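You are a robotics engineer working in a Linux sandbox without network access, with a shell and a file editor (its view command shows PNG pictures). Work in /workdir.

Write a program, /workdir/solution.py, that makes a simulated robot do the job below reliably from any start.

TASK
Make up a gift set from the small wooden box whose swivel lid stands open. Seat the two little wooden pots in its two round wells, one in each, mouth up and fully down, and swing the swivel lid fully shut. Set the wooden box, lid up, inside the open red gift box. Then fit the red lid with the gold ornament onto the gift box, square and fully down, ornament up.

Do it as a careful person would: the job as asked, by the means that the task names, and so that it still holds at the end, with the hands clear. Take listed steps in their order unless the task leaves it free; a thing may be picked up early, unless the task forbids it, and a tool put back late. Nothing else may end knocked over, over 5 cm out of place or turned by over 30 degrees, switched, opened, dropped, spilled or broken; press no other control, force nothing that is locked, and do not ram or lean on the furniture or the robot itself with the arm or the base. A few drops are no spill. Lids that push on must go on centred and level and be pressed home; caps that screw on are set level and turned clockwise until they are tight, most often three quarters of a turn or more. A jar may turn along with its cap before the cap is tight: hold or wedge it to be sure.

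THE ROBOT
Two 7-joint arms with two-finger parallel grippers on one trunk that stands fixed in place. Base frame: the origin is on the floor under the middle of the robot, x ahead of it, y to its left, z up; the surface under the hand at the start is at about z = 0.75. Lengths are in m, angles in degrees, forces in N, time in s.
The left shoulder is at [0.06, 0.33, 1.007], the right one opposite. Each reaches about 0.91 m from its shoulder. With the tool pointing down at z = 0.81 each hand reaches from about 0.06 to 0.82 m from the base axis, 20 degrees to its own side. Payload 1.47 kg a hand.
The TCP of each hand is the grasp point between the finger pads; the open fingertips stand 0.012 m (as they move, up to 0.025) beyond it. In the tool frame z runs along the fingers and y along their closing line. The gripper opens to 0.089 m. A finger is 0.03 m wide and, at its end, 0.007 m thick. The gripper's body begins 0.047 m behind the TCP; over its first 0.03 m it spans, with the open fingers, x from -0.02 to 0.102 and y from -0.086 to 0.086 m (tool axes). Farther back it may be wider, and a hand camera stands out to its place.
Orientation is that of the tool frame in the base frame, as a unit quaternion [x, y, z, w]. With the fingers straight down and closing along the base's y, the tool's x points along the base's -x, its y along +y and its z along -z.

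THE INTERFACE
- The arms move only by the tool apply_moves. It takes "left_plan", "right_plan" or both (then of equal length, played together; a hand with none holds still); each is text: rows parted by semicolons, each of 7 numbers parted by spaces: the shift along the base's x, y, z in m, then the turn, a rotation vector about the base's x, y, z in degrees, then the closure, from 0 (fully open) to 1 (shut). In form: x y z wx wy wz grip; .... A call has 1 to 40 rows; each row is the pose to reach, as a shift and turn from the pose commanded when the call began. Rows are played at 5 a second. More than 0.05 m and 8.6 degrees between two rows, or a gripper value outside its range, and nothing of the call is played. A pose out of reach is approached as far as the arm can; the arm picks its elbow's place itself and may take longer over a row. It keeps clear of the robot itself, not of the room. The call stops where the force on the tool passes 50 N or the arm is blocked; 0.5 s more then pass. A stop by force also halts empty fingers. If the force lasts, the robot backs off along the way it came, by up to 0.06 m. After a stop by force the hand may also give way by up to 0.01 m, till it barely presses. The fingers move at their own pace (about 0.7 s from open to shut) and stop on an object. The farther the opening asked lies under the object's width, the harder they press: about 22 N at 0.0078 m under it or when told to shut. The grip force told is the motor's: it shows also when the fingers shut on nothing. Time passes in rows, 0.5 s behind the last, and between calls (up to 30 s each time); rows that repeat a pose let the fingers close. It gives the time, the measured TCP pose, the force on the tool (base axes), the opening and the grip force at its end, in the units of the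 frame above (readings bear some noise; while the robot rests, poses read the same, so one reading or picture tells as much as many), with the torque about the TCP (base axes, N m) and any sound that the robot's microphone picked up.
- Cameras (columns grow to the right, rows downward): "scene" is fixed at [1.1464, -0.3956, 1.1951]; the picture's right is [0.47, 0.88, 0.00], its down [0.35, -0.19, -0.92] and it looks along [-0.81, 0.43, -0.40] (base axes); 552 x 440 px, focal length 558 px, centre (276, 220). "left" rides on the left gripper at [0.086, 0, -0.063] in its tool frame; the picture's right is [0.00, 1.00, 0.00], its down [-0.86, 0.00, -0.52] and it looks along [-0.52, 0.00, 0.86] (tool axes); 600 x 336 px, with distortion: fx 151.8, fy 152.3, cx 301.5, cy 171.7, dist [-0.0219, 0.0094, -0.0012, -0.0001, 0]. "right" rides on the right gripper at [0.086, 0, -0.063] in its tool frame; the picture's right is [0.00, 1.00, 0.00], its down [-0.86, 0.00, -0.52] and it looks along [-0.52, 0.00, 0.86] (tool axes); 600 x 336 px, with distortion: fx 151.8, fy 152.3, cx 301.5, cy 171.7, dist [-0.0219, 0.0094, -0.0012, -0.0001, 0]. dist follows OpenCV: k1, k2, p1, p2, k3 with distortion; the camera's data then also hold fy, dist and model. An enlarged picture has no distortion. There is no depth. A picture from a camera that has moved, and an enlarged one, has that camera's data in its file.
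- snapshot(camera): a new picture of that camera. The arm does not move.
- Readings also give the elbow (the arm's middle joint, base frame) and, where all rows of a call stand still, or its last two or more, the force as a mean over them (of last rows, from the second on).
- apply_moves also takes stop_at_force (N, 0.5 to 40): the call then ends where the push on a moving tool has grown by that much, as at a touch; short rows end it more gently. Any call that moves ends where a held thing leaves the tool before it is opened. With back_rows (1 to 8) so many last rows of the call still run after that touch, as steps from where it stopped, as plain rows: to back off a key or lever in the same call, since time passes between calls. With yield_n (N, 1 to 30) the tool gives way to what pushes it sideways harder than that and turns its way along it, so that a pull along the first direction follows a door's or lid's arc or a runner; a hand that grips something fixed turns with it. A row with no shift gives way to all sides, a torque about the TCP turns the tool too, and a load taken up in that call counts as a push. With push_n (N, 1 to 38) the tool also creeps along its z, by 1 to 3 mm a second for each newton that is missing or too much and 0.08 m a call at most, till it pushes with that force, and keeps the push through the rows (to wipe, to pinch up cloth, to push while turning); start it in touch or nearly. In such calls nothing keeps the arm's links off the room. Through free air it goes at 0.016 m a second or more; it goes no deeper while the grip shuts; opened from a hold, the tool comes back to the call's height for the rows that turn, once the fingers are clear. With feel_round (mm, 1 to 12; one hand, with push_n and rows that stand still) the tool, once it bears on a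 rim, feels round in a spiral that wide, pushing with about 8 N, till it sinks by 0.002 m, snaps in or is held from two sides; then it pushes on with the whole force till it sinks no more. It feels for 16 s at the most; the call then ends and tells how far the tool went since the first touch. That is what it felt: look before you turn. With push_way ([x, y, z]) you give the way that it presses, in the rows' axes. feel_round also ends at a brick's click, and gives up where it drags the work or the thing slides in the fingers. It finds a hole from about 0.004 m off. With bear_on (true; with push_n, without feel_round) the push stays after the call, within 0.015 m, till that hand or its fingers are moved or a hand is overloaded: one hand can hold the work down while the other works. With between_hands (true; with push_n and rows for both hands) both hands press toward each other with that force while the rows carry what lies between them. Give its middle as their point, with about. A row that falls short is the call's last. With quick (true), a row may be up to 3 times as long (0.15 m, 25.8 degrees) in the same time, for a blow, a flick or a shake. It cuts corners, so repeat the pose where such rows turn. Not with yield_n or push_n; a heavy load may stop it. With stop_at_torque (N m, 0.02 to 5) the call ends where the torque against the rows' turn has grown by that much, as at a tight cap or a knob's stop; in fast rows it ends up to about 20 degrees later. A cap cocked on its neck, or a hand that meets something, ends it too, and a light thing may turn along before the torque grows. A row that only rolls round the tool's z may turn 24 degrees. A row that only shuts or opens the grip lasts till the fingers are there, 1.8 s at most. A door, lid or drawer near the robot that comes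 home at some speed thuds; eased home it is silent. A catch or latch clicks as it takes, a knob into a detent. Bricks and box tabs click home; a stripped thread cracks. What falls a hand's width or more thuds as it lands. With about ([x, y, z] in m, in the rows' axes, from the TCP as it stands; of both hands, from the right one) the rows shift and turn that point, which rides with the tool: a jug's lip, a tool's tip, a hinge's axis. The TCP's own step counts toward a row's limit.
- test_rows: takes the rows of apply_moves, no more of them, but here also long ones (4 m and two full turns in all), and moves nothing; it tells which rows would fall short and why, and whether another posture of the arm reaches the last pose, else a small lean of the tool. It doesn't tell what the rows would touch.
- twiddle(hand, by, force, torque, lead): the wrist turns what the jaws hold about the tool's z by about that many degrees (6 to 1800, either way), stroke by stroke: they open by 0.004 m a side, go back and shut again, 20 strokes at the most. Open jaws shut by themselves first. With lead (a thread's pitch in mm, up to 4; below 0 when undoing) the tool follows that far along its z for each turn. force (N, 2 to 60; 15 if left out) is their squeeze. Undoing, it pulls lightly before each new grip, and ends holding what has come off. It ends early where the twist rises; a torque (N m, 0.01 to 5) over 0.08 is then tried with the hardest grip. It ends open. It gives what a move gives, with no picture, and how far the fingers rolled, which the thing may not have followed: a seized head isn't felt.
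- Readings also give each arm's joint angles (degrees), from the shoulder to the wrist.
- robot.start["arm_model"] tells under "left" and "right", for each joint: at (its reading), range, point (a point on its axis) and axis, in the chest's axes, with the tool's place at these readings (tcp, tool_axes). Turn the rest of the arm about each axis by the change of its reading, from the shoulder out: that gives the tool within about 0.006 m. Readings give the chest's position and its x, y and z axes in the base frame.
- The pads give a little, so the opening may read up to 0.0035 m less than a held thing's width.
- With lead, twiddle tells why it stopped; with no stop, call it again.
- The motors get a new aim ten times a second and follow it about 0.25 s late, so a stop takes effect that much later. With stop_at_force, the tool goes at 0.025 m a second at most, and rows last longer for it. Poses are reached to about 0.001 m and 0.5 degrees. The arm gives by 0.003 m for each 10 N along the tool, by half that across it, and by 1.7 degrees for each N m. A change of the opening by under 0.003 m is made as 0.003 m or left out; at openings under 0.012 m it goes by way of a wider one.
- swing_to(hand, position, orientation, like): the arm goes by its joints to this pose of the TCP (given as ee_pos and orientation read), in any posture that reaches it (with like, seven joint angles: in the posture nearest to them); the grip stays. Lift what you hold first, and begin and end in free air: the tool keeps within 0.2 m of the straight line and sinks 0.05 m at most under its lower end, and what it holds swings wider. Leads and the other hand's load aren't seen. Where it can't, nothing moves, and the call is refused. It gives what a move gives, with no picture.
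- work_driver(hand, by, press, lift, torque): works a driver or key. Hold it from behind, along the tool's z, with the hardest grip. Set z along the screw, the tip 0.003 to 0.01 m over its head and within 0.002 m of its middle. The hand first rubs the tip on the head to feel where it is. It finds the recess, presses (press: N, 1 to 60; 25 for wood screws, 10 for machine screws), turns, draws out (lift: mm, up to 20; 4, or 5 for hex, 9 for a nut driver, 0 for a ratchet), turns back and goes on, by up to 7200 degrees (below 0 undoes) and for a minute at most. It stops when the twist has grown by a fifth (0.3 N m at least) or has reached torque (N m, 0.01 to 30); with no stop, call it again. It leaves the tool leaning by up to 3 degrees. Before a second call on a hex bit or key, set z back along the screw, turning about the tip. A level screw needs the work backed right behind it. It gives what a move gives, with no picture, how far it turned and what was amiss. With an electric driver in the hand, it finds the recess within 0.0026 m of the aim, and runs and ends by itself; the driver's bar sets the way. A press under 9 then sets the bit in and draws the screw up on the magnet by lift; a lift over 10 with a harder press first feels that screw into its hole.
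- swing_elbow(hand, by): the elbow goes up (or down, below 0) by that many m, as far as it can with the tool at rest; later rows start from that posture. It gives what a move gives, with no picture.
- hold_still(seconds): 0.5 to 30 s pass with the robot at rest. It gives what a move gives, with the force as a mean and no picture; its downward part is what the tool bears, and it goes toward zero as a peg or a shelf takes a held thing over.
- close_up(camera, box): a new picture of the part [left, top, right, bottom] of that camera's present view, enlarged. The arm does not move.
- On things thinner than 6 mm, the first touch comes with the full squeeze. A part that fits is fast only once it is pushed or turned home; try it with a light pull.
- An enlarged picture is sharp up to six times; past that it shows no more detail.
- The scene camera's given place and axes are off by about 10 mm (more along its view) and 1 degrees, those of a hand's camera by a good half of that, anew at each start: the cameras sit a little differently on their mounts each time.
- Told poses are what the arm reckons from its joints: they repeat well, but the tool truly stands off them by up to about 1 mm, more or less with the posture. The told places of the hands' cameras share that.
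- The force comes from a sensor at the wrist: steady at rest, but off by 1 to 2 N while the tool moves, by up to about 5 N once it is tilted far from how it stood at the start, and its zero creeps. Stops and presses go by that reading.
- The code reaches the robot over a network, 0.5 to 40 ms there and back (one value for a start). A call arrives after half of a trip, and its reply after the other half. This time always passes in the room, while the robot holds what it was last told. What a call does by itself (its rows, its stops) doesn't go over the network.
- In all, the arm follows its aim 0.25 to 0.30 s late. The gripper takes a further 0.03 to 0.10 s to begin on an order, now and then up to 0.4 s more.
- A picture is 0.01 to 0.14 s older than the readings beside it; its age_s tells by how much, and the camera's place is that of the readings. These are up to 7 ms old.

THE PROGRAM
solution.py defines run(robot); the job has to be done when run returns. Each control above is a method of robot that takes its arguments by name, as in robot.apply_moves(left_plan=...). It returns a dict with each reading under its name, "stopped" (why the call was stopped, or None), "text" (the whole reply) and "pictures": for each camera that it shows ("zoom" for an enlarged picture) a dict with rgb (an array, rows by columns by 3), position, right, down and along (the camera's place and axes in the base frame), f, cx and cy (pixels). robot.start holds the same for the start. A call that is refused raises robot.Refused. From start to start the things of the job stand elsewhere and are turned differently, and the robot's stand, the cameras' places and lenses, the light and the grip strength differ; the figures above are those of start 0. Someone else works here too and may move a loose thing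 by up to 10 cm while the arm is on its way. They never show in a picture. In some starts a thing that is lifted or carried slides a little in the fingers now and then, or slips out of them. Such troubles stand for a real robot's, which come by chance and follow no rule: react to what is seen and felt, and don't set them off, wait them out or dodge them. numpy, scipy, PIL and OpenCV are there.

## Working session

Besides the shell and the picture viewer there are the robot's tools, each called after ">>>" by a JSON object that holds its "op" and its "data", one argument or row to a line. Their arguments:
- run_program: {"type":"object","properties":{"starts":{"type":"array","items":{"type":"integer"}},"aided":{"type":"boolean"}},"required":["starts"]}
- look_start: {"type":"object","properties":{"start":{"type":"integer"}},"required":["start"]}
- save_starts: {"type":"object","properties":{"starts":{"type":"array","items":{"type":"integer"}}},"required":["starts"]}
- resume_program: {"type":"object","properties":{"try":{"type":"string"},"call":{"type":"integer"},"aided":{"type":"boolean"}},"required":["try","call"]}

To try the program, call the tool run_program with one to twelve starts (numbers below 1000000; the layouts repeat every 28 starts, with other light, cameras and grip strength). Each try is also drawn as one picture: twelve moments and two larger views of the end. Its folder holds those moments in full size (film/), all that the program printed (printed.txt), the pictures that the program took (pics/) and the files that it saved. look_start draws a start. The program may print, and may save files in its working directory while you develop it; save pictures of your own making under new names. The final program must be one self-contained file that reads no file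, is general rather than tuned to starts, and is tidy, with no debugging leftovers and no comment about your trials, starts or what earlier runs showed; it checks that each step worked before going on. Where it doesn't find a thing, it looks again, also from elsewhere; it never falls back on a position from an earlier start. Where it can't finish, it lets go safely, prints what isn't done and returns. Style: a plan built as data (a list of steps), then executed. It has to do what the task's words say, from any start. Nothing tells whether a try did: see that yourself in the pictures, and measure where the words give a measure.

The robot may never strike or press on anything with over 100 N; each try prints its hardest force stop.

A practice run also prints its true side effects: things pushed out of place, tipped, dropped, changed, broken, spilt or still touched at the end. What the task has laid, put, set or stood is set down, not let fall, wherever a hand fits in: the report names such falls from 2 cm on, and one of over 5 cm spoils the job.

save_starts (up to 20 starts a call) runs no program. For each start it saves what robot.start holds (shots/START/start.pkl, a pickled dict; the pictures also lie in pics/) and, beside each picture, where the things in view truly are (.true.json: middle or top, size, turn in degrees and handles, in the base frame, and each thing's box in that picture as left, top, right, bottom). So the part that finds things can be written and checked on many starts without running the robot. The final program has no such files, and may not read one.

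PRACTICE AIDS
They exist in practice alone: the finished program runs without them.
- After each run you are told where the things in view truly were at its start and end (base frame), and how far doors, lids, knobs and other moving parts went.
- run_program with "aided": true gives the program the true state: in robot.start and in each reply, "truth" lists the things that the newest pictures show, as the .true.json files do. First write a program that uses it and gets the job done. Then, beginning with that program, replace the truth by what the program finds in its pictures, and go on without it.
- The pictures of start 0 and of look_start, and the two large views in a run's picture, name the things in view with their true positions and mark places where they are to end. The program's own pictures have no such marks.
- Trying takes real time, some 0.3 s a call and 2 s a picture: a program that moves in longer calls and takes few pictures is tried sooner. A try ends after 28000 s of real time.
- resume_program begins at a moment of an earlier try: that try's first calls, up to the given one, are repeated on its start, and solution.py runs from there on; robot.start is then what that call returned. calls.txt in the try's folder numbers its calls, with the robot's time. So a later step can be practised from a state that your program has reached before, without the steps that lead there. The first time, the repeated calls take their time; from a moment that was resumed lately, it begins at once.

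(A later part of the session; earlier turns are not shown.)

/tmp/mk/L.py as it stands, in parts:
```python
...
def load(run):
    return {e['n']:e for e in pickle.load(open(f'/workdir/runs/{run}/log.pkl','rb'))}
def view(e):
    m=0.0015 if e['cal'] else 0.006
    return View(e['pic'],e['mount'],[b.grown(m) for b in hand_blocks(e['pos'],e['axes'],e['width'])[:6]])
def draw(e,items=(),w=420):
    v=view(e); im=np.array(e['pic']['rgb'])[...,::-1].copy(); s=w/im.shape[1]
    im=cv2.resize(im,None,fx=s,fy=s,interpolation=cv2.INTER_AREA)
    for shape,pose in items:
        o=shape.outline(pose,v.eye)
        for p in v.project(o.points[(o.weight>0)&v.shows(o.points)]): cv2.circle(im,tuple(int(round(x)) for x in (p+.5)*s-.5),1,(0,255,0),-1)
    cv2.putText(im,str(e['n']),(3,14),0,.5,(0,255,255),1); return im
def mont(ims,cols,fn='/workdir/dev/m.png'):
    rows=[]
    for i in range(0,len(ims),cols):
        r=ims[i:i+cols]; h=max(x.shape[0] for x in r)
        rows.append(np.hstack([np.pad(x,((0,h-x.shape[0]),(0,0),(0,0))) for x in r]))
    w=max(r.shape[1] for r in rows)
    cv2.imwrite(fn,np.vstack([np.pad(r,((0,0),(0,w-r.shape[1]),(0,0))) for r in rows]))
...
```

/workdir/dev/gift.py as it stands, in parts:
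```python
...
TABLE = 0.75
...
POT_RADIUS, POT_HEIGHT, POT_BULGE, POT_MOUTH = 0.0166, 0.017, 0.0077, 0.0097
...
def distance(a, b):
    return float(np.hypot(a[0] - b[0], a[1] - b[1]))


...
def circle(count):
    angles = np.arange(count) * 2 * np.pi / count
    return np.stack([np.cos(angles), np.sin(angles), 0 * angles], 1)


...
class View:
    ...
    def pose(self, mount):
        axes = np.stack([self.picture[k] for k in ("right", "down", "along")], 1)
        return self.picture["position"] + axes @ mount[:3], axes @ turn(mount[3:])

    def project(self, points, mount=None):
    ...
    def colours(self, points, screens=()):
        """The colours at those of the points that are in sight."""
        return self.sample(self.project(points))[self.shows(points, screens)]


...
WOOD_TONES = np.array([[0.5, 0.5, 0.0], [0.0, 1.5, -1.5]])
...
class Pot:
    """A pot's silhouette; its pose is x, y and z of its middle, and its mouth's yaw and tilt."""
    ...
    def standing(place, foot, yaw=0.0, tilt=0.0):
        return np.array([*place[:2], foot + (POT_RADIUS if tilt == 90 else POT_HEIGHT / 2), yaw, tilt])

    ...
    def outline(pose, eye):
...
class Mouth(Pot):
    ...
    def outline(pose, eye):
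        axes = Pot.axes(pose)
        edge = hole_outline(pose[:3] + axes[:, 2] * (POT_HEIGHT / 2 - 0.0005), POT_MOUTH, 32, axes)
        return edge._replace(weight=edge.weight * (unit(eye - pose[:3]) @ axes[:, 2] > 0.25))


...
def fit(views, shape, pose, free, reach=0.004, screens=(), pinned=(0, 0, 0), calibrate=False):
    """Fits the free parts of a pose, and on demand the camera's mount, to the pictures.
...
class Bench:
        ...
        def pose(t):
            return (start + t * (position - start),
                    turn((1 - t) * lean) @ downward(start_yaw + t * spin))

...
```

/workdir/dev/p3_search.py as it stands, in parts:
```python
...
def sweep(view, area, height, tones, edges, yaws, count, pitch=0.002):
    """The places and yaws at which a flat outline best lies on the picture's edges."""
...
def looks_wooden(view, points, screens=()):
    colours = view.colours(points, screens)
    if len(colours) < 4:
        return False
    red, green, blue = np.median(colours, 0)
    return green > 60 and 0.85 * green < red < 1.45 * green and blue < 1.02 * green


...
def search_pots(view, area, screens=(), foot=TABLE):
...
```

```bash
cd /workdir; sed -n 18,62p runs/037_start70/trace.txt | cut -c1-170; echo; grep -n -B8 -A3 "descend.*stopped" runs/037_start75/trace.txt | cut -c1-200 | head -40
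```

```text
      fit Gift [ 0.6194 -0.0187  0.79  ] [90.3  0.   0. ] 1.00 591.0 d [ 2.1 -1.6  0. ] [-0.001   0.0031 -0.0046  0.1175  0.206  -0.4037]
      fit Gift [ 0.6176 -0.0176  0.79  ] [181.4   0.    0. ] 0.50 288.0 d [ 0.3 -0.5  0. ] [-3.2700e-02 -1.8000e-03 -7.1000e-03 -3.1030e-01  6.3750e+00  2.1673e+00]
18 23.3 survey_wooden_things>overviews>rise>move [0.5868, -0.0176, 0.9188] yaw 5.5 w 0.0889 j3/7 9.2 -151.9
19 25.2 survey_wooden_things>overviews>swing [0.4805, 0.0592, 0.9701] yaw -0.2 w 0.0889 j3/7 7.1 -135.5
20 snapshot survey_wooden_things>overviews>snapshot
21 27.4 survey_wooden_things>overviews>swing [0.4799, -0.1791, 0.9695] yaw -0.3 w 0.0889 j3/7 -10.1 -159.3
22 snapshot survey_wooden_things>overviews>snapshot
23 28.9 survey_wooden_things>overviews>swing [0.4796, -0.4197, 0.9696] yaw -32.3 w 0.0889 j3/7 -19.0 -157.5
24 snapshot survey_wooden_things>overviews>snapshot
25 45.9 seat_pot>pick_pot>reach_for>approach>travel [0.5417, -0.471, 0.8447] yaw -100.0 w 0.0472 j3/7 -21.7 -102.2
26 close_up seat_pot>pick_pot>reach_for>approach>look_at_pot>close_up
      fit Pot [ 0.5376 -0.47    0.7585] [0. 0.] 1.00 48.0 d [-2.9  0.6  0. ] 
27 47.6 seat_pot>pick_pot>descend>move [0.5369, -0.47, 0.8451] yaw -99.9 w 0.0472 j3/7 -21.8 -102.0
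28 51.5 seat_pot>pick_pot>descend>feel [0.5366, -0.4705, 0.7789] yaw -99.9 w 0.0472 j3/7 -18.8 -105.2
29 52.7 seat_pot>pick_pot>pick_up>pinch>set_opening [0.5365, -0.4705, 0.7789] yaw -99.9 w 0.023 j3/7 -18.8 -105.2
30 53.9 seat_pot>pick_pot>pick_up>pinch>set_opening [0.5365, -0.4705, 0.7789] yaw -99.9 w 0.0433 j3/7 -18.8 -105.2
31 56.1 survey_wooden_things>overviews>rise>move [0.5365, -0.4701, 0.9205] yaw -99.9 w 0.0433 j3/7 -21.3 -99.0
32 57.4 survey_wooden_things>overviews>set_opening [0.5366, -0.47, 0.92] yaw -99.9 w 0.0889 j3/7 -21.2 -99.0
33 59.0 survey_wooden_things>overviews>swing [0.5314, 0.0607, 0.9692] yaw 0.2 w 0.0889 j3/7 10.3 -137.5
34 snapshot survey_wooden_things>overviews>snapshot
35 60.5 survey_wooden_things>overviews>swing [0.5316, -0.1804, 0.9698] yaw -2.4 w 0.0889 j3/7 4.9 -159.8
36 snapshot survey_wooden_things>overviews>snapshot
37 62.7 survey_wooden_things>overviews>swing [0.532, -0.4195, 0.9702] yaw -30.9 w 0.0889 j3/7 -8.7 -160.1
38 snapshot survey_wooden_things>overviews>snapshot
39 68.1 survey_wooden_things>swing [0.6186, -0.0159, 0.92] yaw 4.2 w 0.0889 j3/7 24.1 -146.5
40 close_up survey_wooden_things>close_up
41 81.5 survey_wooden_things>inspect_case>study_case>approach>travel [0.4566, -0.1864, 0.8447] yaw -97.2 w 0.0616 j3/7 12.3 -62.0
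42 close_up survey_wooden_things>inspect_case>study_case>approach>look_at_case>close_up
      fit Case [ 0.4559 -0.1855  0.75  ] [ 82.9 120.6] 0.93 237.0 d [-0.5 -0.   0. ] 
43 82.7 survey_wooden_things>inspect_case>travel [0.4531, -0.209, 0.8448] yaw -77.1 w 0.0616 j3/7 11.1 -85.8
44 84.7 survey_wooden_things>inspect_case>press_into_well>move [0.4532, -0.2095, 0.8448] yaw -77.2 w 0.0 j3/7 11.1 -85.8
45 90.0 survey_wooden_things>inspect_case>press_into_well>feel [0.4527, -0.2086, 0.798] yaw -77.2 w 0.0 j3/7 10.9 -83.9
46 91.6 survey_wooden_things>inspect_case>press_into_well>feel [0.4529, -0.2083, 0.7881] yaw -77.1 w 0.0 j3/7 10.7 -83.4
47 92.8 survey_wooden_things>inspect_case>press_into_well>rise>move [0.4533, -0.2075, 0.8452] yaw -77.2 w 0.0 j3/7 11.3 -85.5
48 94.4 survey_wooden_things>inspect_case>press_into_well>set_opening [0.4532, -0.2079, 0.8452] yaw -77.1 w 0.0624 j3/7 11.3 -85.6
49 close_up survey_wooden_things>inspect_case>press_into_well>close_up
      fit Case [ 0.456  -0.1855  0.75  ] [ 83.1 120.6] 1.00 181.5 d [0.1 0.  0. ] 
50 95.6 survey_wooden_things>inspect_case>travel [0.4588, -0.1632, 0.8448] yaw -97.1 w 0.0624 j3/7 13.6 -59.0
51 97.0 survey_wooden_things>inspect_case>press_into_well>move [0.4587, -0.1629, 0.8448] yaw -97.1 w 0.0 j3/7 13.7 -59.1
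52 102.3 survey_wooden_things>inspect_case>press_into_well>feel [0.4589, -0.1627, 0.7975] yaw -97.1 w 0.0 j3/7 13.0 -57.0
53 103.9 survey_wooden_things>inspect_case>press_into_well>feel [0.459, -0.1627, 0.7875] yaw -97.1 w 0.0 j3/7 12.8 -56.5
54 105.1 survey_wooden_things>inspect_case>press_into_well>rise>move [0.4583, -0.163, 0.8449] yaw -97.1 w 0.0 j3/7 13.8 -59.1
55 106.5 survey_wooden_things>inspect_case>press_into_well>set_opening [0.4584, -0.163, 0.845] yaw -96.7 w 0.062 j3/7 13.8 -59.5
56 close_up survey_wooden_things>inspect_case>press_into_well>close_up
      fit Case [ 0.456  -0.1858  0.75  ] [ 82.9 120.6] 0.96 192.5 d [-0.  -0.4  0. ] 

23-21 26.2 survey_wooden_things>overviews>swing [0.48, -0.1812, 0.97] yaw -0.5 w 0.0888 j3/7 -10.7 -159.2
24-22 snapshot survey_wooden_things>overviews>snapshot
25-23 28.4 survey_wooden_things>overviews>swing [0.4803, -0.4188, 0.9699] yaw -31.9 w 0.0888 j3/7 -19.3 -157.7
26-24 snapshot survey_wooden_things>overviews>snapshot
27-25 49.3 seat_pot>make_room>pick_case>reach_for>approach>travel [0.4247, -0.1906, 0.8667] yaw 158.8 w 0.062 j3/7 13.0 40.3
28-26 50.9 seat_pot>make_room>pick_case>reach_for>approach>travel [0.4125, -0.1404, 0.8448] yaw 123.9 w 0.062 j3/7 18.9 83.9
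29-27 close_up seat_pot>make_room>pick_case>reach_for>approach>look>look_at_case>close_up
30-      fit Case [ 0.4127 -0.1399  0.75  ] [304.1 120.9] 0.94 235.0 d [-0.2  1.1  0. ] 
31:28 54.3 seat_pot>make_room>pick_case>descend>feel [0.413, -0.1399, 0.7981] yaw 124.1 w 0.062 j3/7 18.4 86.8 stopped in row 14 (right hand): the force on the tool changed by as much as was asked; th
32-29 56.3 survey_wooden_things>overviews>rise>move [0.412, -0.1399, 0.9199] yaw 124.1 w 0.062 j3/7 18.0 81.3
33-30 57.7 survey_wooden_things>overviews>set_opening [0.4122, -0.1398, 0.9199] yaw 124.1 w 0.0888 j3/7 18.0 81.3
34-31 62.7 survey_wooden_things>overviews>swing [0.4827, 0.0599, 0.9701] yaw 0.1 w 0.0888 j3/7 9.3 -135.0
```

```bash
cd /workdir; sed -n 63,175p runs/037_start70/trace.txt | grep -v "press_into_well\|overviews" | cut -c1-150; echo; sed -n 40,50p runs/037_start75/trace.txt | cut -c1-170; cat dev/mock.py
```

```text
57 112.6 seat_pot>pick_pot>reach_for>approach>travel [0.4903, -0.438, 0.8454] yaw -109.8 w 0.0472 j3/7 -4.2 -85.1
58 close_up seat_pot>pick_pot>reach_for>approach>look_at_pot>close_up
      fit Pot [ 0.4892 -0.4381  0.7585] [0. 0.] 1.00 48.0 d [-0.8 -0.2  0. ] 
59 116.6 seat_pot>pick_pot>descend>feel [0.4892, -0.4375, 0.7781] yaw -109.8 w 0.0472 j3/7 -3.7 -85.6
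60 118.0 seat_pot>pick_pot>pick_up>pinch>set_opening [0.4891, -0.438, 0.7782] yaw -109.8 w 0.0328 j3/7 -3.7 -85.7
61 119.3 seat_pot>pick_pot>pick_up>move [0.4888, -0.438, 0.8259] yaw -109.8 w 0.0328 j3/7 -3.9 -85.0
62 121.5 seat_pot>approach>travel [0.4533, -0.2078, 0.8248] yaw -77.1 w 0.0328 j3/7 11.6 -84.8
63 close_up seat_pot>approach>sight_pot_and_well>close_up
      fit WholePot [ 0.4543 -0.2136  0.8019] [0. 0.] 0.49 32.0 d [-0.1 -0.9 -3.2] 
      fit WholePot [ 0.4493 -0.1952  0.8142] [0. 0.] 0.38 27.0 d [-2.9  7.8  9.1] 
      fit WholePot [ 0.4529 -0.2087  0.7935] [0. 0.] 0.33 23.0 d [ 0.7 -5.6 -7.6] 
      fit Case [ 0.4558 -0.1853  0.75  ] [ 82.9 120.6] 0.99 161.0 d [-0.2  0.5  0. ] 
64 123.0 seat_pot>feel [0.4535, -0.2082, 0.8095] yaw -77.1 w 0.0328 j3/7 11.5 -84.2
65 close_up seat_pot>sight_pot_and_well>close_up
      fit WholePot [ 0.4551 -0.2094  0.7942] [0. 0.] 0.38 25.0 d [0.5 3.6 2.9] 
      fit WholePot [ 0.4494 -0.1932  0.7982] [0. 0.] 0.49 35.0 d [-2.9 10.  11. ] 
      fit Case [ 0.4557 -0.1852  0.75  ] [ 82.5 120.6] 1.00 132.0 d [-0.1  0.1  0. ] 
66 124.8 seat_pot>feel [0.4521, -0.2086, 0.8015] yaw -77.1 w 0.0328 j3/7 11.4 -83.9
67 125.7 seat_pot>release>set_opening [0.4521, -0.2086, 0.8014] yaw -77.1 w 0.0343 j3/7 11.4 -83.9
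68 126.9 seat_pot>release>set_opening [0.4521, -0.2086, 0.8014] yaw -77.1 w 0.0398 j3/7 11.4 -83.9
      fit Case [ 0.4563 -0.1852  0.75  ] [ 83.1 120.6] 1.00 182.0 d [ 0.6 -0.   0. ] 
75 140.4 seat_pot>turn_pot_over>approach>travel [0.5908, -0.4751, 0.8451] yaw 113.1 w 0.0889 j3/7 -13.9 46.4
76 144.2 seat_pot>turn_pot_over>approach>travel [0.6819, -0.6521, 0.8449] yaw 0.1 w 0.0889 j3/7 -30.3 142.8
77 close_up seat_pot>turn_pot_over>approach>look_at_pot>close_up
      fit Pot [ 0.7277 -0.6611  0.7585] [0. 0.] 0.33 16.0 d [ 1.8 -8.3  0. ] 
      fit Pot [ 0.7277 -0.6611  0.7585] [  0. 180.] 0.33 16.0 d [ 1.8 -8.3  0. ] 
      fit Pot [ 0.726  -0.6535  0.7666] [13.3 90. ] 0.17 8.0 d [ 0.1 -0.7  0. ] 
      fit Pot [ 0.7232 -0.655   0.7666] [82.9 90. ] 0.38 18.0 d [-2.7 -2.1  0. ] 
      fit Pot [ 0.7233 -0.6588  0.7666] [105.1  90. ] 0.33 16.0 d [-2.5 -5.9  0. ] 
      fit Pot [ 0.7231 -0.655   0.7666] [262.9  90. ] 0.40 19.0 d [-2.7 -2.1  0. ] 
      fit Pot [ 0.7231 -0.6541  0.7666] [270.1  90. ] 0.40 19.0 d [-2.8 -1.3  0. ] 
78 snapshot seat_pot>turn_pot_over>approach>look_at_pot>snapshot
86 162.6 survey_wooden_things>swing [0.6191, -0.0178, 0.9204] yaw 4.1 w 0.0889 j3/7 24.5 -146.5
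87 close_up survey_wooden_things>close_up
88 174.4 survey_wooden_things>inspect_case>study_case>approach>travel [0.456, -0.1861, 0.8444] yaw -97.3 w 0.062 j3/7 12.7 -62.1
89 close_up survey_wooden_things>inspect_case>study_case>approach>look_at_case>close_up
      fit Case [ 0.4559 -0.186   0.75  ] [ 82.8 120.8] 0.94 240.0 d [-0.6 -0.4  0. ] 
90 176.0 survey_wooden_things>inspect_case>travel [0.4533, -0.2089, 0.8445] yaw -67.2 w 0.062 j3/7 11.6 -95.5
      fit Case [ 0.4564 -0.1854  0.75  ] [ 83.1 120.8] 1.00 199.0 d [0.6 0.6 0. ] 
97 188.5 survey_wooden_things>inspect_case>travel [0.4591, -0.1626, 0.845] yaw -96.8 w 0.062 j3/7 13.8 -59.4
      fit Case [ 0.4559 -0.1856  0.75  ] [ 83.  120.8] 0.97 194.5 d [-0.5 -0.2  0. ] 
112 225.3 survey_wooden_things>swing [0.62, -0.0199, 0.92] yaw 3.9 w 0.0889 j3/7 24.0 -146.6
113 close_up survey_wooden_things>close_up
114 245.2 survey_wooden_things>inspect_case>study_case>approach>travel [0.4563, -0.1865, 0.8446] yaw -97.3 w 0.062 j3/7 12.4 -62.1
115 close_up survey_wooden_things>inspect_case>study_case>approach>look_at_case>close_up
      fit Case [ 0.456  -0.1855  0.75  ] [ 82.9 120.6] 0.95 241.0 d [-0.4  0.1  0. ] 
116 246.4 survey_wooden_things>inspect_case>travel [0.453, -0.2088, 0.8448] yaw -77.1 w 0.062 j3/7 11.2 -85.6
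      fit Case [ 0.4562 -0.1854  0.75  ] [ 83.1 120.6] 1.00 182.0 d [0.1 0.1 0. ] 
123 258.6 survey_wooden_things>inspect_case>travel [0.4589, -0.1628, 0.8449] yaw -96.6 w 0.062 j3/7 13.6 -59.5
      fit Case [ 0.456  -0.1856  0.75  ] [ 83.  120.6] 0.97 195.0 d [-0.2 -0.2  0. ] 
130 277.4 seat_pot>pick_pot>reach_for>approach>travel [0.4436, -0.0133, 0.8451] yaw -80.0 w 0.0472 j3/7 21.1 -55.1
131 close_up seat_pot>pick_pot>reach_for>approach>look_at_pot>close_up
      fit Pot [ 0.4496 -0.0084  0.7585] [0. 0.] 1.00 48.0 d [5.9 5.3 0. ] 
132 278.2 seat_pot>pick_pot>descend>move [0.4501, -0.0083, 0.8448] yaw -80.0 w 0.0472 j3/7 21.0 -54.9
133 282.2 seat_pot>pick_pot>descend>feel [0.4497, -0.0083, 0.7787] yaw -80.0 w 0.0472 j3/7 18.7 -51.7
134 283.6 seat_pot>pick_pot>pick_up>pinch>set_opening [0.4496, -0.0085, 0.7785] yaw -80.0 w 0.0328 j3/7 18.7 -51.7
135 285.0 seat_pot>pick_pot>pick_up>move [0.449, -0.008, 0.8256] yaw -79.9 w 0.0328 j3/7 20.7 -53.6
136 286.7 seat_pot>approach>travel [0.4588, -0.1633, 0.8257] yaw -96.8 w 0.0328 j3/7 14.5 -58.4
137 close_up seat_pot>approach>sight_pot_and_well>close_up
      fit WholePot [ 0.4586 -0.1634  0.8069] [0. 0.] 0.74 48.0 d [0.4 4.9 1.1] 
      fit WholePot [ 0.4596 -0.1519  0.8144] [0. 0.] 0.43 29.0 d [0.2 6.4 8.7] 
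      fit WholePot [ 0.4598 -0.1541  0.8025] [0. 0.] 0.31 20.0 d [0.4 4.3 0.8] 
      fit Case [ 0.4565 -0.1856  0.75  ] [ 83.8 120.6] 0.91 64.5 d [ 0.5 -0.1  0. ] 
138 288.4 seat_pot>feel [0.4592, -0.1629, 0.8095] yaw -96.3 w 0.0328 j3/7 14.3 -58.1
139 close_up seat_pot>sight_pot_and_well>close_up
      fit WholePot [ 0.459  -0.1633  0.796 ] [0. 0.] 0.51 33.0 d [0.5 5.  5.8] 
      fit WholePot [ 0.4592 -0.1543  0.7879] [0. 0.] 0.50 33.0 d [-0.4  4.   1.7] 
      fit Case [ 0.456  -0.1858  0.75  ] [ 83.  120.6] 1.00 78.0 d [-0.5 -0.2  0. ] 

37 71.7 survey_wooden_things>swing [0.569, 0.083, 0.9199] yaw 13.8 w 0.0888 j3/7 34.0 -143.1
38 close_up survey_wooden_things>close_up
39 83.0 survey_wooden_things>inspect_case>study_case>approach>travel [0.4756, -0.1986, 0.8447] yaw -48.2 w 0.062 j3/7 26.4 -111.9
40 close_up survey_wooden_things>inspect_case>study_case>approach>look_at_case>close_up
      fit Case [ 0.4747 -0.1978  0.75  ] [311.8 113.1] 0.99 275.0 d [-0.3 -0.2  0. ] 
41 84.3 survey_wooden_things>inspect_case>travel [0.4601, -0.182, 0.8451] yaw -28.0 w 0.062 j3/7 28.5 -130.2
42 85.7 survey_wooden_things>inspect_case>press_into_well>move [0.4596, -0.1813, 0.8451] yaw -28.0 w 0.0 j3/7 28.5 -130.1
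43 91.1 survey_wooden_things>inspect_case>press_into_well>feel [0.4596, -0.1805, 0.7981] yaw -28.1 w 0.0 j3/7 27.0 -125.5
44 92.7 survey_wooden_things>inspect_case>press_into_well>feel [0.4595, -0.1808, 0.788] yaw -28.1 w 0.0 j3/7 26.4 -124.3
45 93.8 survey_wooden_things>inspect_case>press_into_well>rise>move [0.4593, -0.1808, 0.8452] yaw -28.0 w 0.0 j3/7 28.6 -130.0
46 95.2 survey_wooden_things>inspect_case>press_into_well>set_opening [0.4595, -0.1808, 0.8453] yaw -28.0 w 0.062 j3/7 28.5 -130.0
"""Kinematic stand-in for the robot: checks the program's logic and planning only."""
import sys,pickle,json,glob,io,contextlib,traceback,os
os.environ['OMP_NUM_THREADS']='1'; os.environ['OPENBLAS_NUM_THREADS']='1'
sys.path.insert(0,'/workdir/dev')
import gift as G
from gift import *
cv2.setNumThreads(1)
import os; HARD=os.environ.get('HARD')
def layout(n):
    T={}
    for k in (n%28,n%28+28):
        for f in glob.glob(f'/workdir/shots/{k}/**/*.true.json',recursive=True):
            d=json.load(open(f)); d=d if isinstance(d,list) else d.get('things',d)
            for t in d:
                if 'centre' in t and t['centre'][0]<.8 and t['centre'][2]<.79: T[t['name'],tuple(t['centre'])]=t
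    g=lambda nm:[t for (a,_),t in T.items() if a==nm]
    c,gi,co=g('filled wooden box')[0],g('red gift box')[0],g('red gift box lid')[0]
    return (np.array([*c['centre'][:2],.75,c['yaw'],120.]),np.array([*gi['centre'][:2],.79,90.,0,0]),
            np.array([*co['centre'][:2],.75+COVER[2],co['yaw'],0,0]),[Pot.standing(t['centre'],.75) for t in g('wooden pot')][:2])
class Mock:
    class Refused(Exception): pass
    def __init__(s,n,events=(),verbose=False):
        s.rng=np.random.default_rng(n); s.start=pickle.load(open(f'/workdir/shots/{n%28}/start.pkl','rb'))
        s.case,s.gift,s.cover,s.pots=layout(n); s.front=s.gift[0]-.2; s.back=s.gift[0]+.16
        s.H={}; s.notes=[]; s.events=dict(events); s.n=0; s.v=verbose
        for h in SIDE:
            p=np.array(s.start[h+'_ee_pos']); R=Rotation.from_quat(s.start[h+'_orientation']).as_matrix(); c=s.start['pictures'][h]; c['dist']=[0]*5
            s.H[h]=dict(p=p,R=R,w=OPENING,held=None,cp=R.T@(c['position']-p),cR=R.T@np.stack([c[k] for k in('right','down','along')],1),m=s.rng.normal(0,1,6)*([.003]*3+[.3]*3),run=0)
    def note(s,t):
        if not s.notes or s.notes[-1].split(' ',1)[1]!=t: s.notes.append(f'{s.n} {t}'); s.v and print('  #',s.notes[-1],'>'.join(f.name for f in traceback.extract_stack() if f.filename.endswith('gift.py')))
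    def walls(s):
        b=Bench.__new__(Bench); b.gift=s.gift; return b.gift_walls()
    def knob(s):
        b=Cover.blocks(s.cover)[0]; return Block(b.world([0,0,b.half[2]+.008]),b.axes,np.array([.0085,.0085,.008]))
    def things(s):
        return {'case':Case.blocks(s.case),'gift':s.walls(),'cover':Cover.blocks(s.cover)+[s.knob()],0:Pot.blocks(s.pots[0]),1:Pot.blocks(s.pots[1]),
                'stock':[Block(np.array([s.back+.1,0,.75]),np.eye(3),np.array([.1,.45,.135]))]}
    def pose(s,k): return s.pots[k] if k in(0,1) else getattr(s,k)
    def inside(s,k): return [i for i in(0,1) if k in('case','gift') and Case.blocks(s.case)[0].gap(s.pots[i][:3])<0 and (k=='case' or abs(s.case[2]-.754)<1e-4)]+(['case'] if k=='gift' and abs(s.case[2]-.754)<1e-4 else [])
    def shift(s,k,d,dy=0,c=None):
        c=s.pose(k)[:3].copy() if c is None else c
        for j in [k]+s.inside(k):
            p=s.pose(j); p[:3]=c+about_z(dy)@(p[:3]-c)+d; p[3]+=dy
    def support(s,k):
        p=s.pose(k); g=Gift.blocks(s.gift)[0]; z=.754 if g.gap(above(p,.77))<0 else .75
        if k=='cover':
            if distance(p,s.gift)>.16: return .75
            return .794-COVER[2] if distance(p,s.gift)<.003 and abs(wrap(p[3]-s.gift[3],180))<1.2 else .79
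        if k in(0,1):
            b,l=Case.blocks(s.case)
            if p[2]>l.centre[2] and l.gap(above(p,l.centre[2]))<0: return s.case[2]+.0327
            if b.gap(above(p,b.centre[2]))<0: return s.case[2]+(.0025 if min(distance(p,Case.well(s.case,i)) for i in(0,1))<.004 else .026)
        return z
    def bottom(s,k):
        p=s.pose(k)
        if k in(0,1): t=np.radians(p[4]); return p[2]-(.0089*abs(np.sin(t))+np.hypot(.0077*np.sin(t),.0085*np.cos(t)))
        return p[2]-(COVER[2] if k=='cover' else 0)
    def settle(s,k):
        if k in(0,1): s.pots[k][4]=0 if s.pots[k][4]<70 else 90 if s.pots[k][4]<110 else 180
        d=s.support(k)-s.bottom(k); s.shift(k,UP*d); return -d
    def displace(s,k,r):
        I=s.inside(k)
        for _ in range(200):
            d=np.array([*heading(s.rng.uniform(-40,100) if HARD else s.rng.uniform(0,360))*s.rng.uniform(.6 if HARD and _<100 else .3,1)*r,0]); dy=s.rng.uniform(-40,40); s.shift(k,d,dy); T=s.things()
            if s.pose(k)[0]>s.front+(.02 if k in(0,1) else .05) and clearance(skin(T[k]),[b for j in T if j!=k and j not in I for b in T[j]]+(Gift.blocks(s.gift) if k!='gift' else []))>.002 and not (k=='gift' and any(s.support(j)==.754 and s.bottom(j)<.752 for j in(0,1,'case'))): return
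            s.shift(k,-d,-dy)
    def reply(s,stopped=None):
        r={'stopped':stopped,'text':'','clock':s.n}
        for h,H in s.H.items():
            w=H['p']-SHOULDER[h]; j=(SIDE[h]*(yaw_of(H['R'])-np.degrees(np.arctan2(w[1],w[0]))))%360-180
            r.update({h+'_ee_pos':H['p'].tolist(),h+'_orientation':Rotation.from_matrix(H['R']).as_quat(),h+'_width':H['w'],h+'_joint angles':[0]*6+[j],h+'_force':[0,0,0]})
        return r
    def step(s,h,p,R,guard):
        H=s.H[h]; k=H['held']; dR=R@H['R'].T; dy=wrap(yaw_of(R)-yaw_of(H['R'])); old=H['p']; d=p-old
        wr=p-R[:,2]*.15; 
        if np.hypot(max(distance(wr,SHOULDER[h])-.076,0),wr[2]+.097-1.007)>.655: s.note('out of reach'); return 'short'
        if k=='lid': s.case[4]=max(s.case[4]+dy,0)
        elif k in(0,1):
            q=s.pots[k]; a=dR@Pot.axes(q)[:,2]; q[:3]=p+dR@(q[:3]-old); q[3:]=np.degrees([np.arctan2(a[1],a[0]),np.arccos(np.clip(a[2],-1,1))])
        elif k is not None: q=s.pose(k); s.shift(k,p+dR@(q[:3]-old)-q[:3],dy)
        H['p'],H['R']=p,R
        if abs(s.reply()[h+'_joint angles'][6])>176: s.note('WRIST LIMIT')
        for j in list(s.events):
            if j[0]=='move' and j[1]!=k and distance(p,s.pose(j[1]))<.05 and p[2]<s.events[j]: del s.events[j]; s.displace(j[1],.1); s.note(f'moved {j[1]}')
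            if j[0]=='slip' and j[1]==k:
                H['run']+=np.linalg.norm(d)
                if H['run']>s.events[j][0]:
                    e=s.events.pop(j); H['held']=None; H['w']-=.01
                    if k in(0,1): s.pots[k][3:]=s.rng.uniform(0,360),e[1]
                    if len(e)>2: q=s.pose(k); s.shift(k,np.array([*e[2](s)[:2],q[2]])-q[:3]); s.settle(k)
                    else: s.shift(k,UP*(.75-s.bottom(k))); s.displace(k,.08)
                    s.note(f'slipped {k}'); return 'left'
        if k not in(None,'lid') and s.bottom(k)<s.support(k)-2e-4 and d[2]<1e-5:
            if not guard or s.bottom(k)<s.support(k)-.003: s.note(f'LOAD {k} RAMMED')
            if guard: return 'force'
        if p[2]<.93:
            pts=p+hand_skin(round(H['w'],3))@R.T
            if pts[:,2].min()<.75:
                s.note('TABLE'); 
                if guard and d[2]<0: return 'force'
            for j,bl in s.things().items():
                if j==k or (k=='lid' and j in('case',0,1)): continue
                q=pts
                if j=='case': q=pts[np.min([np.linalg.norm(pts[:,:2]-Case.well(s.case,i)[:2],axis=1) for i in(0,1)],0)>.019]
                if clearance(q,bl)<-2e-4:
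                    if j in(0,1) and s.pots[j][4]==90 and abs(d[2])<1e-4:
                        s.pots[j][4]=0 if d[:2]@heading(s.pots[j][3])<0 else 180
                        if j not in s.inside('case'): s.pots[j][:2]+=unit(d[:2])*.017
                        s.settle(j); s.note('toppled'); continue
                    if not(j in s.inside('case')+['case','cover'] and H['w']<.01 and guard): s.note(f'HIT {j}')
                    if guard and d[2]<1e-5: return 'force'
                if k not in(None,'lid') and abs(d[2])<.3*np.linalg.norm(d) and j not in s.inside(k) and (k,j)!=('cover','gift') and (k,j) not in((0,'case'),(1,'case')) and not(k=='cover' and j in s.inside('gift')) and clearance(skin(s.things()[k],.02),bl)<-5e-4: s.note(f'LOAD HIT {j}')
    def fingers(s,h,w):
        H=s.H[h]; k=H['held']
        if k is not None:
            if w>H['w']:
                H['held']=None; H['w']=w
                if k!='lid' and s.settle(k)>.024: s.note(f'DROPPED {k}')
            return
        if w<H['w']:
            b,l=Case.blocks(s.case); kn=s.knob()
            for k,c,wd,ln,top in [(i,s.pots[i][:3],.033,.015,0) for i in(0,1) if i not in s.inside('case')]+[('case',b.centre,.048,.05,.013),('lid',l.centre,.048,.05,.003),('cover',kn.centre,.024,.012,.006)]:
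                q=(c-H['p'])@H['R']
                if abs(q[0])<ln and abs(q[1])<H['w']/2-wd/2+.001 and -.02<q[2]<fingertip(wd)+top and w<wd<H['w']:
                    H['held'],H['w'],H['run']=k,wd,0
                    if k!='lid': s.shift(k,-H['R'][:,1]*q[1])
                    return
        H['w']=w
    def apply_moves(s,left_plan=None,right_plan=None,stop_at_force=None,**kw):
        s.n+=1; h='left' if left_plan else 'right'; H=s.H[h]; p0,R0=H['p'],H['R']; rows=np.array([r.split() for r in (left_plan or right_plan).split(';')],float)
        assert len(rows)<=40 and rows[:,6].min()>=0 and rows[:,6].max()<=1,'bad rows'
        if 'push_way' in kw:
            pts=p0+hand_skin(0.0)@R0.T; T=s.things(); k=min(('case','cover'),key=lambda j:clearance(pts,T[j]))
            if clearance(pts,T[k])<.002: s.shift(k,rows[-1,:3]*(.8,.8,0))
            else: s.note('DRAG MISSED')
            H['p']=p0+rows[-1,:3]+UP*.0005; return s.reply()
        for r in rows:
            p,R=p0+r[:3],turn(r[3:6])@R0; a,A=H['p'],H['R']; tv=turn_vector(R@A.T)
            assert np.linalg.norm(p-a)<.05 and np.linalg.norm(tv)<8.6,'row too long'
            s.fingers(h,(1-r[6])*OPENING); m=int(np.linalg.norm(p-a)/(.001 if stop_at_force else .01))+1
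            for t in np.arange(1,m+1)/m:
                why=s.step(h,a+t*(p-a),turn(t*tv)@A,stop_at_force)
                if why: return s.reply(None if why=='short' else why)
        return s.reply()
    def test_rows(s,**kw): return {'text':'all rows are reached'}
    def hold_still(s,seconds): s.n+=1; return s.reply()
    def swing_to(s,hand,position,orientation,like):
        s.n+=1; H=s.H[hand]
        if H['held'] is not None: s.note('SWING WITH LOAD')
        H['p'],H['R']=np.array(position),Rotation.from_quat(orientation).as_matrix(); return s.reply()
    def render(s,h,f,fy,cx,cy,W,Ht):
        s.n+=1; H=s.H[h]; pos=H['p']+H['R']@H['cp']; A=H['R']@H['cR']; e=pos+A@H['m'][:3]; B=A@turn(H['m'][3:])
        u,v=np.meshgrid(np.arange(W)+.5,np.arange(Ht)+.5); D=unit(np.stack([(u-cx)/f,(v-cy)/fy,u*0+1],-1).reshape(-1,3)@B.T)
        t=np.where(D[:,2]<-.01,(.75-e[2])/np.minimum(D[:,2],-.01),9); x=e[0]+t*D[:,0]
        C=np.tile(np.array([105.,95,80]),(len(D),1)); C[x<s.front+.008]=(200,170,110); C[(x<s.front)|(t>2)]=(80,82,95)
        def near(c,r): q=c-e; return np.flatnonzero((q@q-(D@q)**2<r*r))
        def box(b,col,hole=False):
            i=near(b.centre,np.linalg.norm(b.half)); o=b.local(e); d=D[i]@b.axes+1e-12; a,c=(-b.half-o)/d,(b.half-o)/d; lo=np.minimum(a,c); en=lo.max(1)
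            ok=(en<np.maximum(a,c).min(1))&(en>0)&(en<t[i]); i,en,top=i[ok],en[ok],lo[ok].argmax(1)==2
            t[i]=en; C[i]=np.array(col)*np.where(top,1,.8)[:,None]
            for w in(0,1) if hole else ():
                c=Case.well(s.case,w)[:2]; j=i[top&(np.linalg.norm(e[:2]+en[:,None]*D[i,:2]-c,axis=1)<.019)]; C[j]=(95,75,45)
                d=D[j,:2]; q=e[:2]-c; aa=(d*d).sum(1); bb=d@q; t[j]=(-bb+np.sqrt(np.abs(bb*bb-aa*(q@q-.019**2))))/aa
        T=s.things(); box(T['case'][0],(200,170,125),True); box(T['case'][1],(210,180,135)); box(T['stock'][0],(10,110,170))
        for b in T['gift']+T['cover'][:1]: box(b,(150,15,30))
        box(T['cover'][1],(190,160,60)); box(Block(above(s.gift,.752),about_z(s.gift[3]),np.array([.08,.076,.002])),(185,165,105))
        for b in hand_blocks(H['p'],H['R'],H['w'])[:4]: box(b,(25,25,25))
        for p in s.pots:
            i=near(p[:3],.018); ax=Pot.axes(p); o=(e-p[:3])@ax; d=D[i]@ax; k=np.full(len(i),np.linalg.norm(o)-.018)
            for _ in range(30):
                q=o+k[:,None]*d; r=np.hypot(q[:,0],q[:,1]); sd=np.hypot(np.maximum(r-.0089,0),q[:,2]*.0077/.0085)-.0077; k+=sd
            ok=(sd<1e-4)&(k<t[i]); t[i[ok]]=k[ok]; C[i[ok]]=np.where(((r<POT_MOUTH)&(q[:,2]>0))[ok,None],(110,90,50),(220,195,135))
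        im=cv2.GaussianBlur(C.reshape(Ht,W,3).astype(np.uint8),(0,0),.7); s.last=im
        return dict(rgb=im,position=pos,right=A[:,0],down=A[:,1],along=A[:,2],f=f,fy=fy,cx=cx,cy=cy)
    def snapshot(s,camera):
        c=s.start['pictures'][camera]; return {'pictures':{camera:s.render(camera,c['f'],c['fy'],c['cx'],c['cy'],600,336)}}
    def close_up(s,camera,box):
        c=s.start['pictures'][camera]; k=min(600/(box[2]-box[0]),336/(box[3]-box[1]))
        return {'pictures':{'zoom':s.render(camera,c['f']*k,c['fy']*k,(c['cx']-box[0])*k,(c['cy']-box[1])*k,int((box[2]-box[0])*k),int((box[3]-box[1])*k))}}
    def ok(s):
        return (len(s.inside('case'))==2 and all(p[4]==0 for p in s.pots) and s.case[4]<2 and abs(s.case[2]-.754)<1e-3 and s.cover[2]<.795 and distance(s.cover,s.gift)<.004)
def events(n,kind):
    r=np.random.default_rng(n+999); K=[0,1,'case','gift','cover']; E={}
    for k in kind.split('+'):
        if k=='move': E['move',K[r.integers(5)]]=r.choice([.9,.86,.835])
        if k.startswith('move:'): E['move',k[5:] if k[5:] in K else int(k[5:])]=r.choice([.89,.86,.835])
        if k=='slip': E['slip',[0,1,'case','cover'][r.integers(4)]]=(r.uniform(.04,.15),0)
        if k in('side','flip'): E['slip',int(r.integers(2))]=(r.uniform(.04,.1),90 if k=='side' else 180)
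        if k.startswith('ingift'): d=r.uniform(-.058,.058,2); E['slip',0]=(.06,int(k[6:] or 0),lambda s:s.gift[:2]+d)
        if k.startswith('onlid'): E['slip',0]=(.06,int(k[5:] or 0),lambda s:Case.blocks(s.case)[1].centre)
        if k=='inwell': E['slip',0]=(.06,90,lambda s:max((Case.well(s.case,i) for i in(0,1)),key=lambda w:distance(w,s.pots[1])))
        if k=='caseingift': E['slip','case']=(.2,0,lambda s:s.gift)
        if k=='coveronrim': E['slip','cover']=(.1,0,lambda s:s.gift+.01)
    return E
def one(a,verbose=False):
    n,kind=a
    try: m=Mock(n,events(n,kind),verbose)
    except IndexError: return f'{n} (no layout)'
    if len(m.pots)<2: return f'{n} (no layout)'
    o=io.StringIO()
    try:
        with contextlib.redirect_stdout(sys.stdout if verbose else o): G.run(m)
    except Exception: o.write('CRASH '+' '.join(traceback.format_exc().split('\n')[-7:]))
    msg=[l.split(': ')[-1] if not l.startswith(('CRASH','Not')) else l[:40 if l[0]=='N' else 900] for l in o.getvalue().split('\n') if l and not l.startswith('The gift')]
    bad=[x for x in m.notes if x.split()[1].isupper() or 'reach' in x]
    if verbose: cv2.imwrite('/workdir/dev/m.png',m.last[...,::-1]); print(np.round(m.case,3),np.round(m.gift,3),np.round(m.cover,3),np.round(m.pots,3),m.front)
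    return f"{n} ok" if m.ok() and not bad and (kind!='none' or not msg) else f"\n{n} {'ok' if m.ok() else 'FAIL'} {m.notes[:4]} {list(dict.fromkeys(msg))}\n"
if __name__=='__main__':
    kind=sys.argv[1]; N=range(int(sys.argv[2]),int(sys.argv[3])) if len(sys.argv)>3 else None
    if N is None: print(one((int(sys.argv[2]),kind),True))
    else:
        from multiprocessing import Pool
        R=Pool().map(one,[(n,kind) for n in N],1); print(kind,sum(r.endswith(' ok') for r in R),'clean of',len(R),''.join(r for r in R if not r.endswith(' ok')).replace('\n\n','\n'))
```

```bash
cd /workdir/dev; cat > /tmp/a.py <<'E'
import sys; sys.path.insert(0,'/workdir/dev')
from L import *
E=load('037_start70')
ns=[n for n,e in E.items() if 'overviews' in e['st'] and 'survey_wooden_things' in e['st']]
print(ns)
ims=[]
for n in ns:
    e=E[n]; v=view(e)
    nx=[x for k,x in E.items() if k>n and 'overviews' not in x['st']][0]
    area=np.array([[nx['front'] - 0.09, -0.70], [nx['back'] + 0.03, 0.35]])
    f=search_pots(v,area)
    print(n,round(nx['front'],3),round(nx['back'],3),[(np.round(x.pose[[0,1,4]],3).tolist(),round(x.share,2)) for x in f][:6])
    if n in(20,34,38,ns[7]): ims.append(draw(e,[(Pot,x.pose) for x in f],600))
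mont(ims,2)
E
python3 /tmp/a.py; cat /tmp/mock1.txt
```

```text
[20, 22, 24, 34, 36, 38, 81, 83, 85, 107, 109, 111]
20 0.422 0.784 [([0.45, -0.009, 0.0], np.float64(0.92)), ([0.45, -0.009, 0.0], np.float64(0.92))]
22 0.422 0.784 [([0.541, -0.474, 0.0], np.float64(0.79)), ([0.541, -0.474, 0.0], np.float64(0.79)), ([0.541, -0.474, 0.0], np.float64(0.77))]
24 0.422 0.784 [([0.54, -0.471, 0.0], np.float64(1.0)), ([0.54, -0.471, 0.0], np.float64(1.0)), ([0.54, -0.471, 0.0], np.float64(1.0))]
34 0.424 0.782 []
36 0.424 0.782 [([0.491, -0.441, 0.0], np.float64(0.81)), ([0.491, -0.442, 0.0], np.float64(0.77))]
38 0.424 0.782 [([0.49, -0.438, 0.0], np.float64(1.0)), ([0.49, -0.438, 0.0], np.float64(1.0)), ([0.49, -0.438, 0.0], np.float64(1.0)), ([0.726, -0.653, 180.0], np.float64(0.75))]
81 0.424 0.782 []
83 0.424 0.782 []
85 0.424 0.782 []
107 0.424 0.782 [([0.444, -0.014, 0.0], np.float64(0.94)), ([0.444, -0.014, 0.0], np.float64(0.94))]
109 0.424 0.782 [([0.466, -0.202, 180.0], np.float64(0.77))]
111 0.424 0.782 []
move:case 22 clean of 28 
28 FAIL ['30 moved case'] ['the pot is not where it was', 'Not done: seat a pot in the other well; ']
32 ok ['27 moved case', '27 HIT case'] ['the fingers met something on their way down']
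39 ok ['30 moved case', '79 DRAG MISSED', '92 LOAD case RAMMED'] ['the right hand cannot get there']
46 FAIL ['28 moved case', '28 HIT case'] ['the fingers met something on their way down', 'the pot is not where it was', 'Not done: seat a pot in the other well; ']
50 ok ['30 moved case', '70 HIT case'] []
52 ok ['30 moved case', '85 HIT case'] []

move:0 26 clean of 28 
29 ok ['40 moved 0', '42 HIT 0'] ['the fingers met something on their way down']
41 FAIL ['25 moved 0', '88 out of reach'] ['the right hand cannot get at the pot', 'the left hand fell short of its aim', 'Not done: seat a pot in the well by the ']
```

View /workdir/dev/m.png

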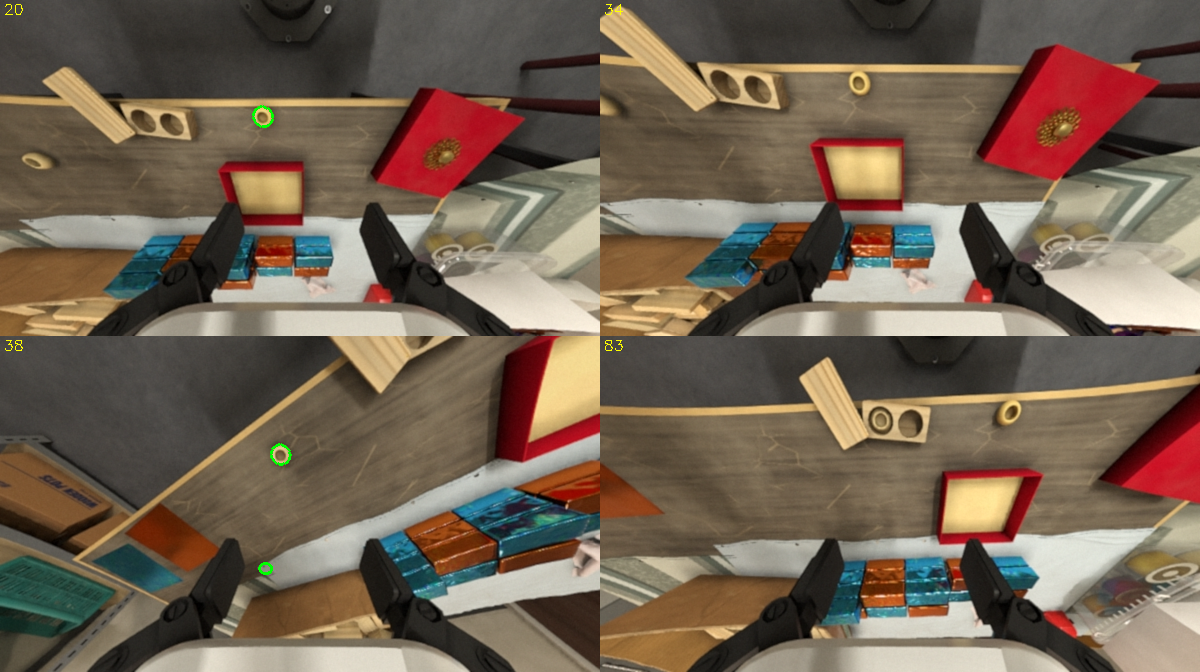

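```bash
cd /workdir/dev; pkill -f mock.py; sleep 1; pkill -f mock.py; sleep 1; pkill -f mock.py; cat > /tmp/a.py <<'E'
import sys; sys.path.insert(0,'/workdir/dev')
from L import *
E=load('037_start70'); P=np.array([.4496,-.0084,.7585]); ims=[]
for n in (20,22,34,36,81,83,107,109):
    e=E[n]; v=view(e)
    f=fit([v],Pot,Pot.standing(P,TABLE),[0,1],.005); pot=f.pose
    body = pot[:3] + 0.75 * (Pot.outline(pot, v.eye).points - pot[:3])
    area=np.array([[.424 - 0.09, -0.70], [.782 + 0.03, 0.35]]); ring=circle(48)[:,:2]
    pk=sweep(v, area, TABLE + POT_HEIGHT / 2, WOOD_TONES, (ring * POT_RADIUS, ring), [0], 10)
    print(n,np.round((pot[:3]-P)*1e3,1),round(f.share,2),f.count,np.median(v.colours(body),0),looks_wooden(v,body),[(i,np.round((p[:2]-P[:2])*1e3,1)) for i,(p,_) in enumerate(pk) if distance(p,P)<.02])
    c=v.project(P).astype(int); im=np.array(e['pic']['rgb'])[max(c[1]-20,0):c[1]+20,c[0]-20:c[0]+20,::-1]; im=cv2.resize(im,None,fx=7,fy=7,interpolation=cv2.INTER_CUBIC)
    for p in v.project(Pot.outline(pot,v.eye).points): cv2.circle(im,tuple(int(x) for x in (p-[c[0]-20,max(c[1]-20,0)]+.5)*7),1,(0,255,0),-1)
    ims.append(im)
mont(ims,4)
E
python3 /tmp/a.py
```

```text
20 [ 0.8 -0.3  0. ] 0.92 44.0 [214.4181 182.5432 107.58  ] True [(0, array([0.4, 0.4]))]
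22 [1.4 2.7 0. ] 0.58 28.0 [193.8952 162.4451  95.065 ] True [(0, array([0.4, 4.4]))]
34 [ 1.1 -0.   0. ] 0.65 31.0 [216.6317 186.0598 110.1455] True [(0, array([0.4, 0.4]))]
36 [0.8 2.1 0. ] 0.54 26.0 [172.1123 142.6761  81.5097] True [(1, array([0.4, 4.4]))]
81 [1.3 0.1 0. ] 0.62 30.0 [204.3253 173.6062 102.7754] True [(0, array([0.4, 0.4]))]
83 [0.7 2.2 0. ] 0.54 26.0 [188.3262 154.0165  88.3312] True [(0, array([0.4, 4.4]))]
107 [-5.9 -5.4  0. ] 0.94 33.0 [199.2249 164.2907  96.844 ] True [(0, array([-1.6, -3.6]))]
109 [-2.5 -1.3  0. ] 0.6 29.0 [167.9301 133.4263  73.7852] True [(0, array([-5.6,  0.4]))]
```

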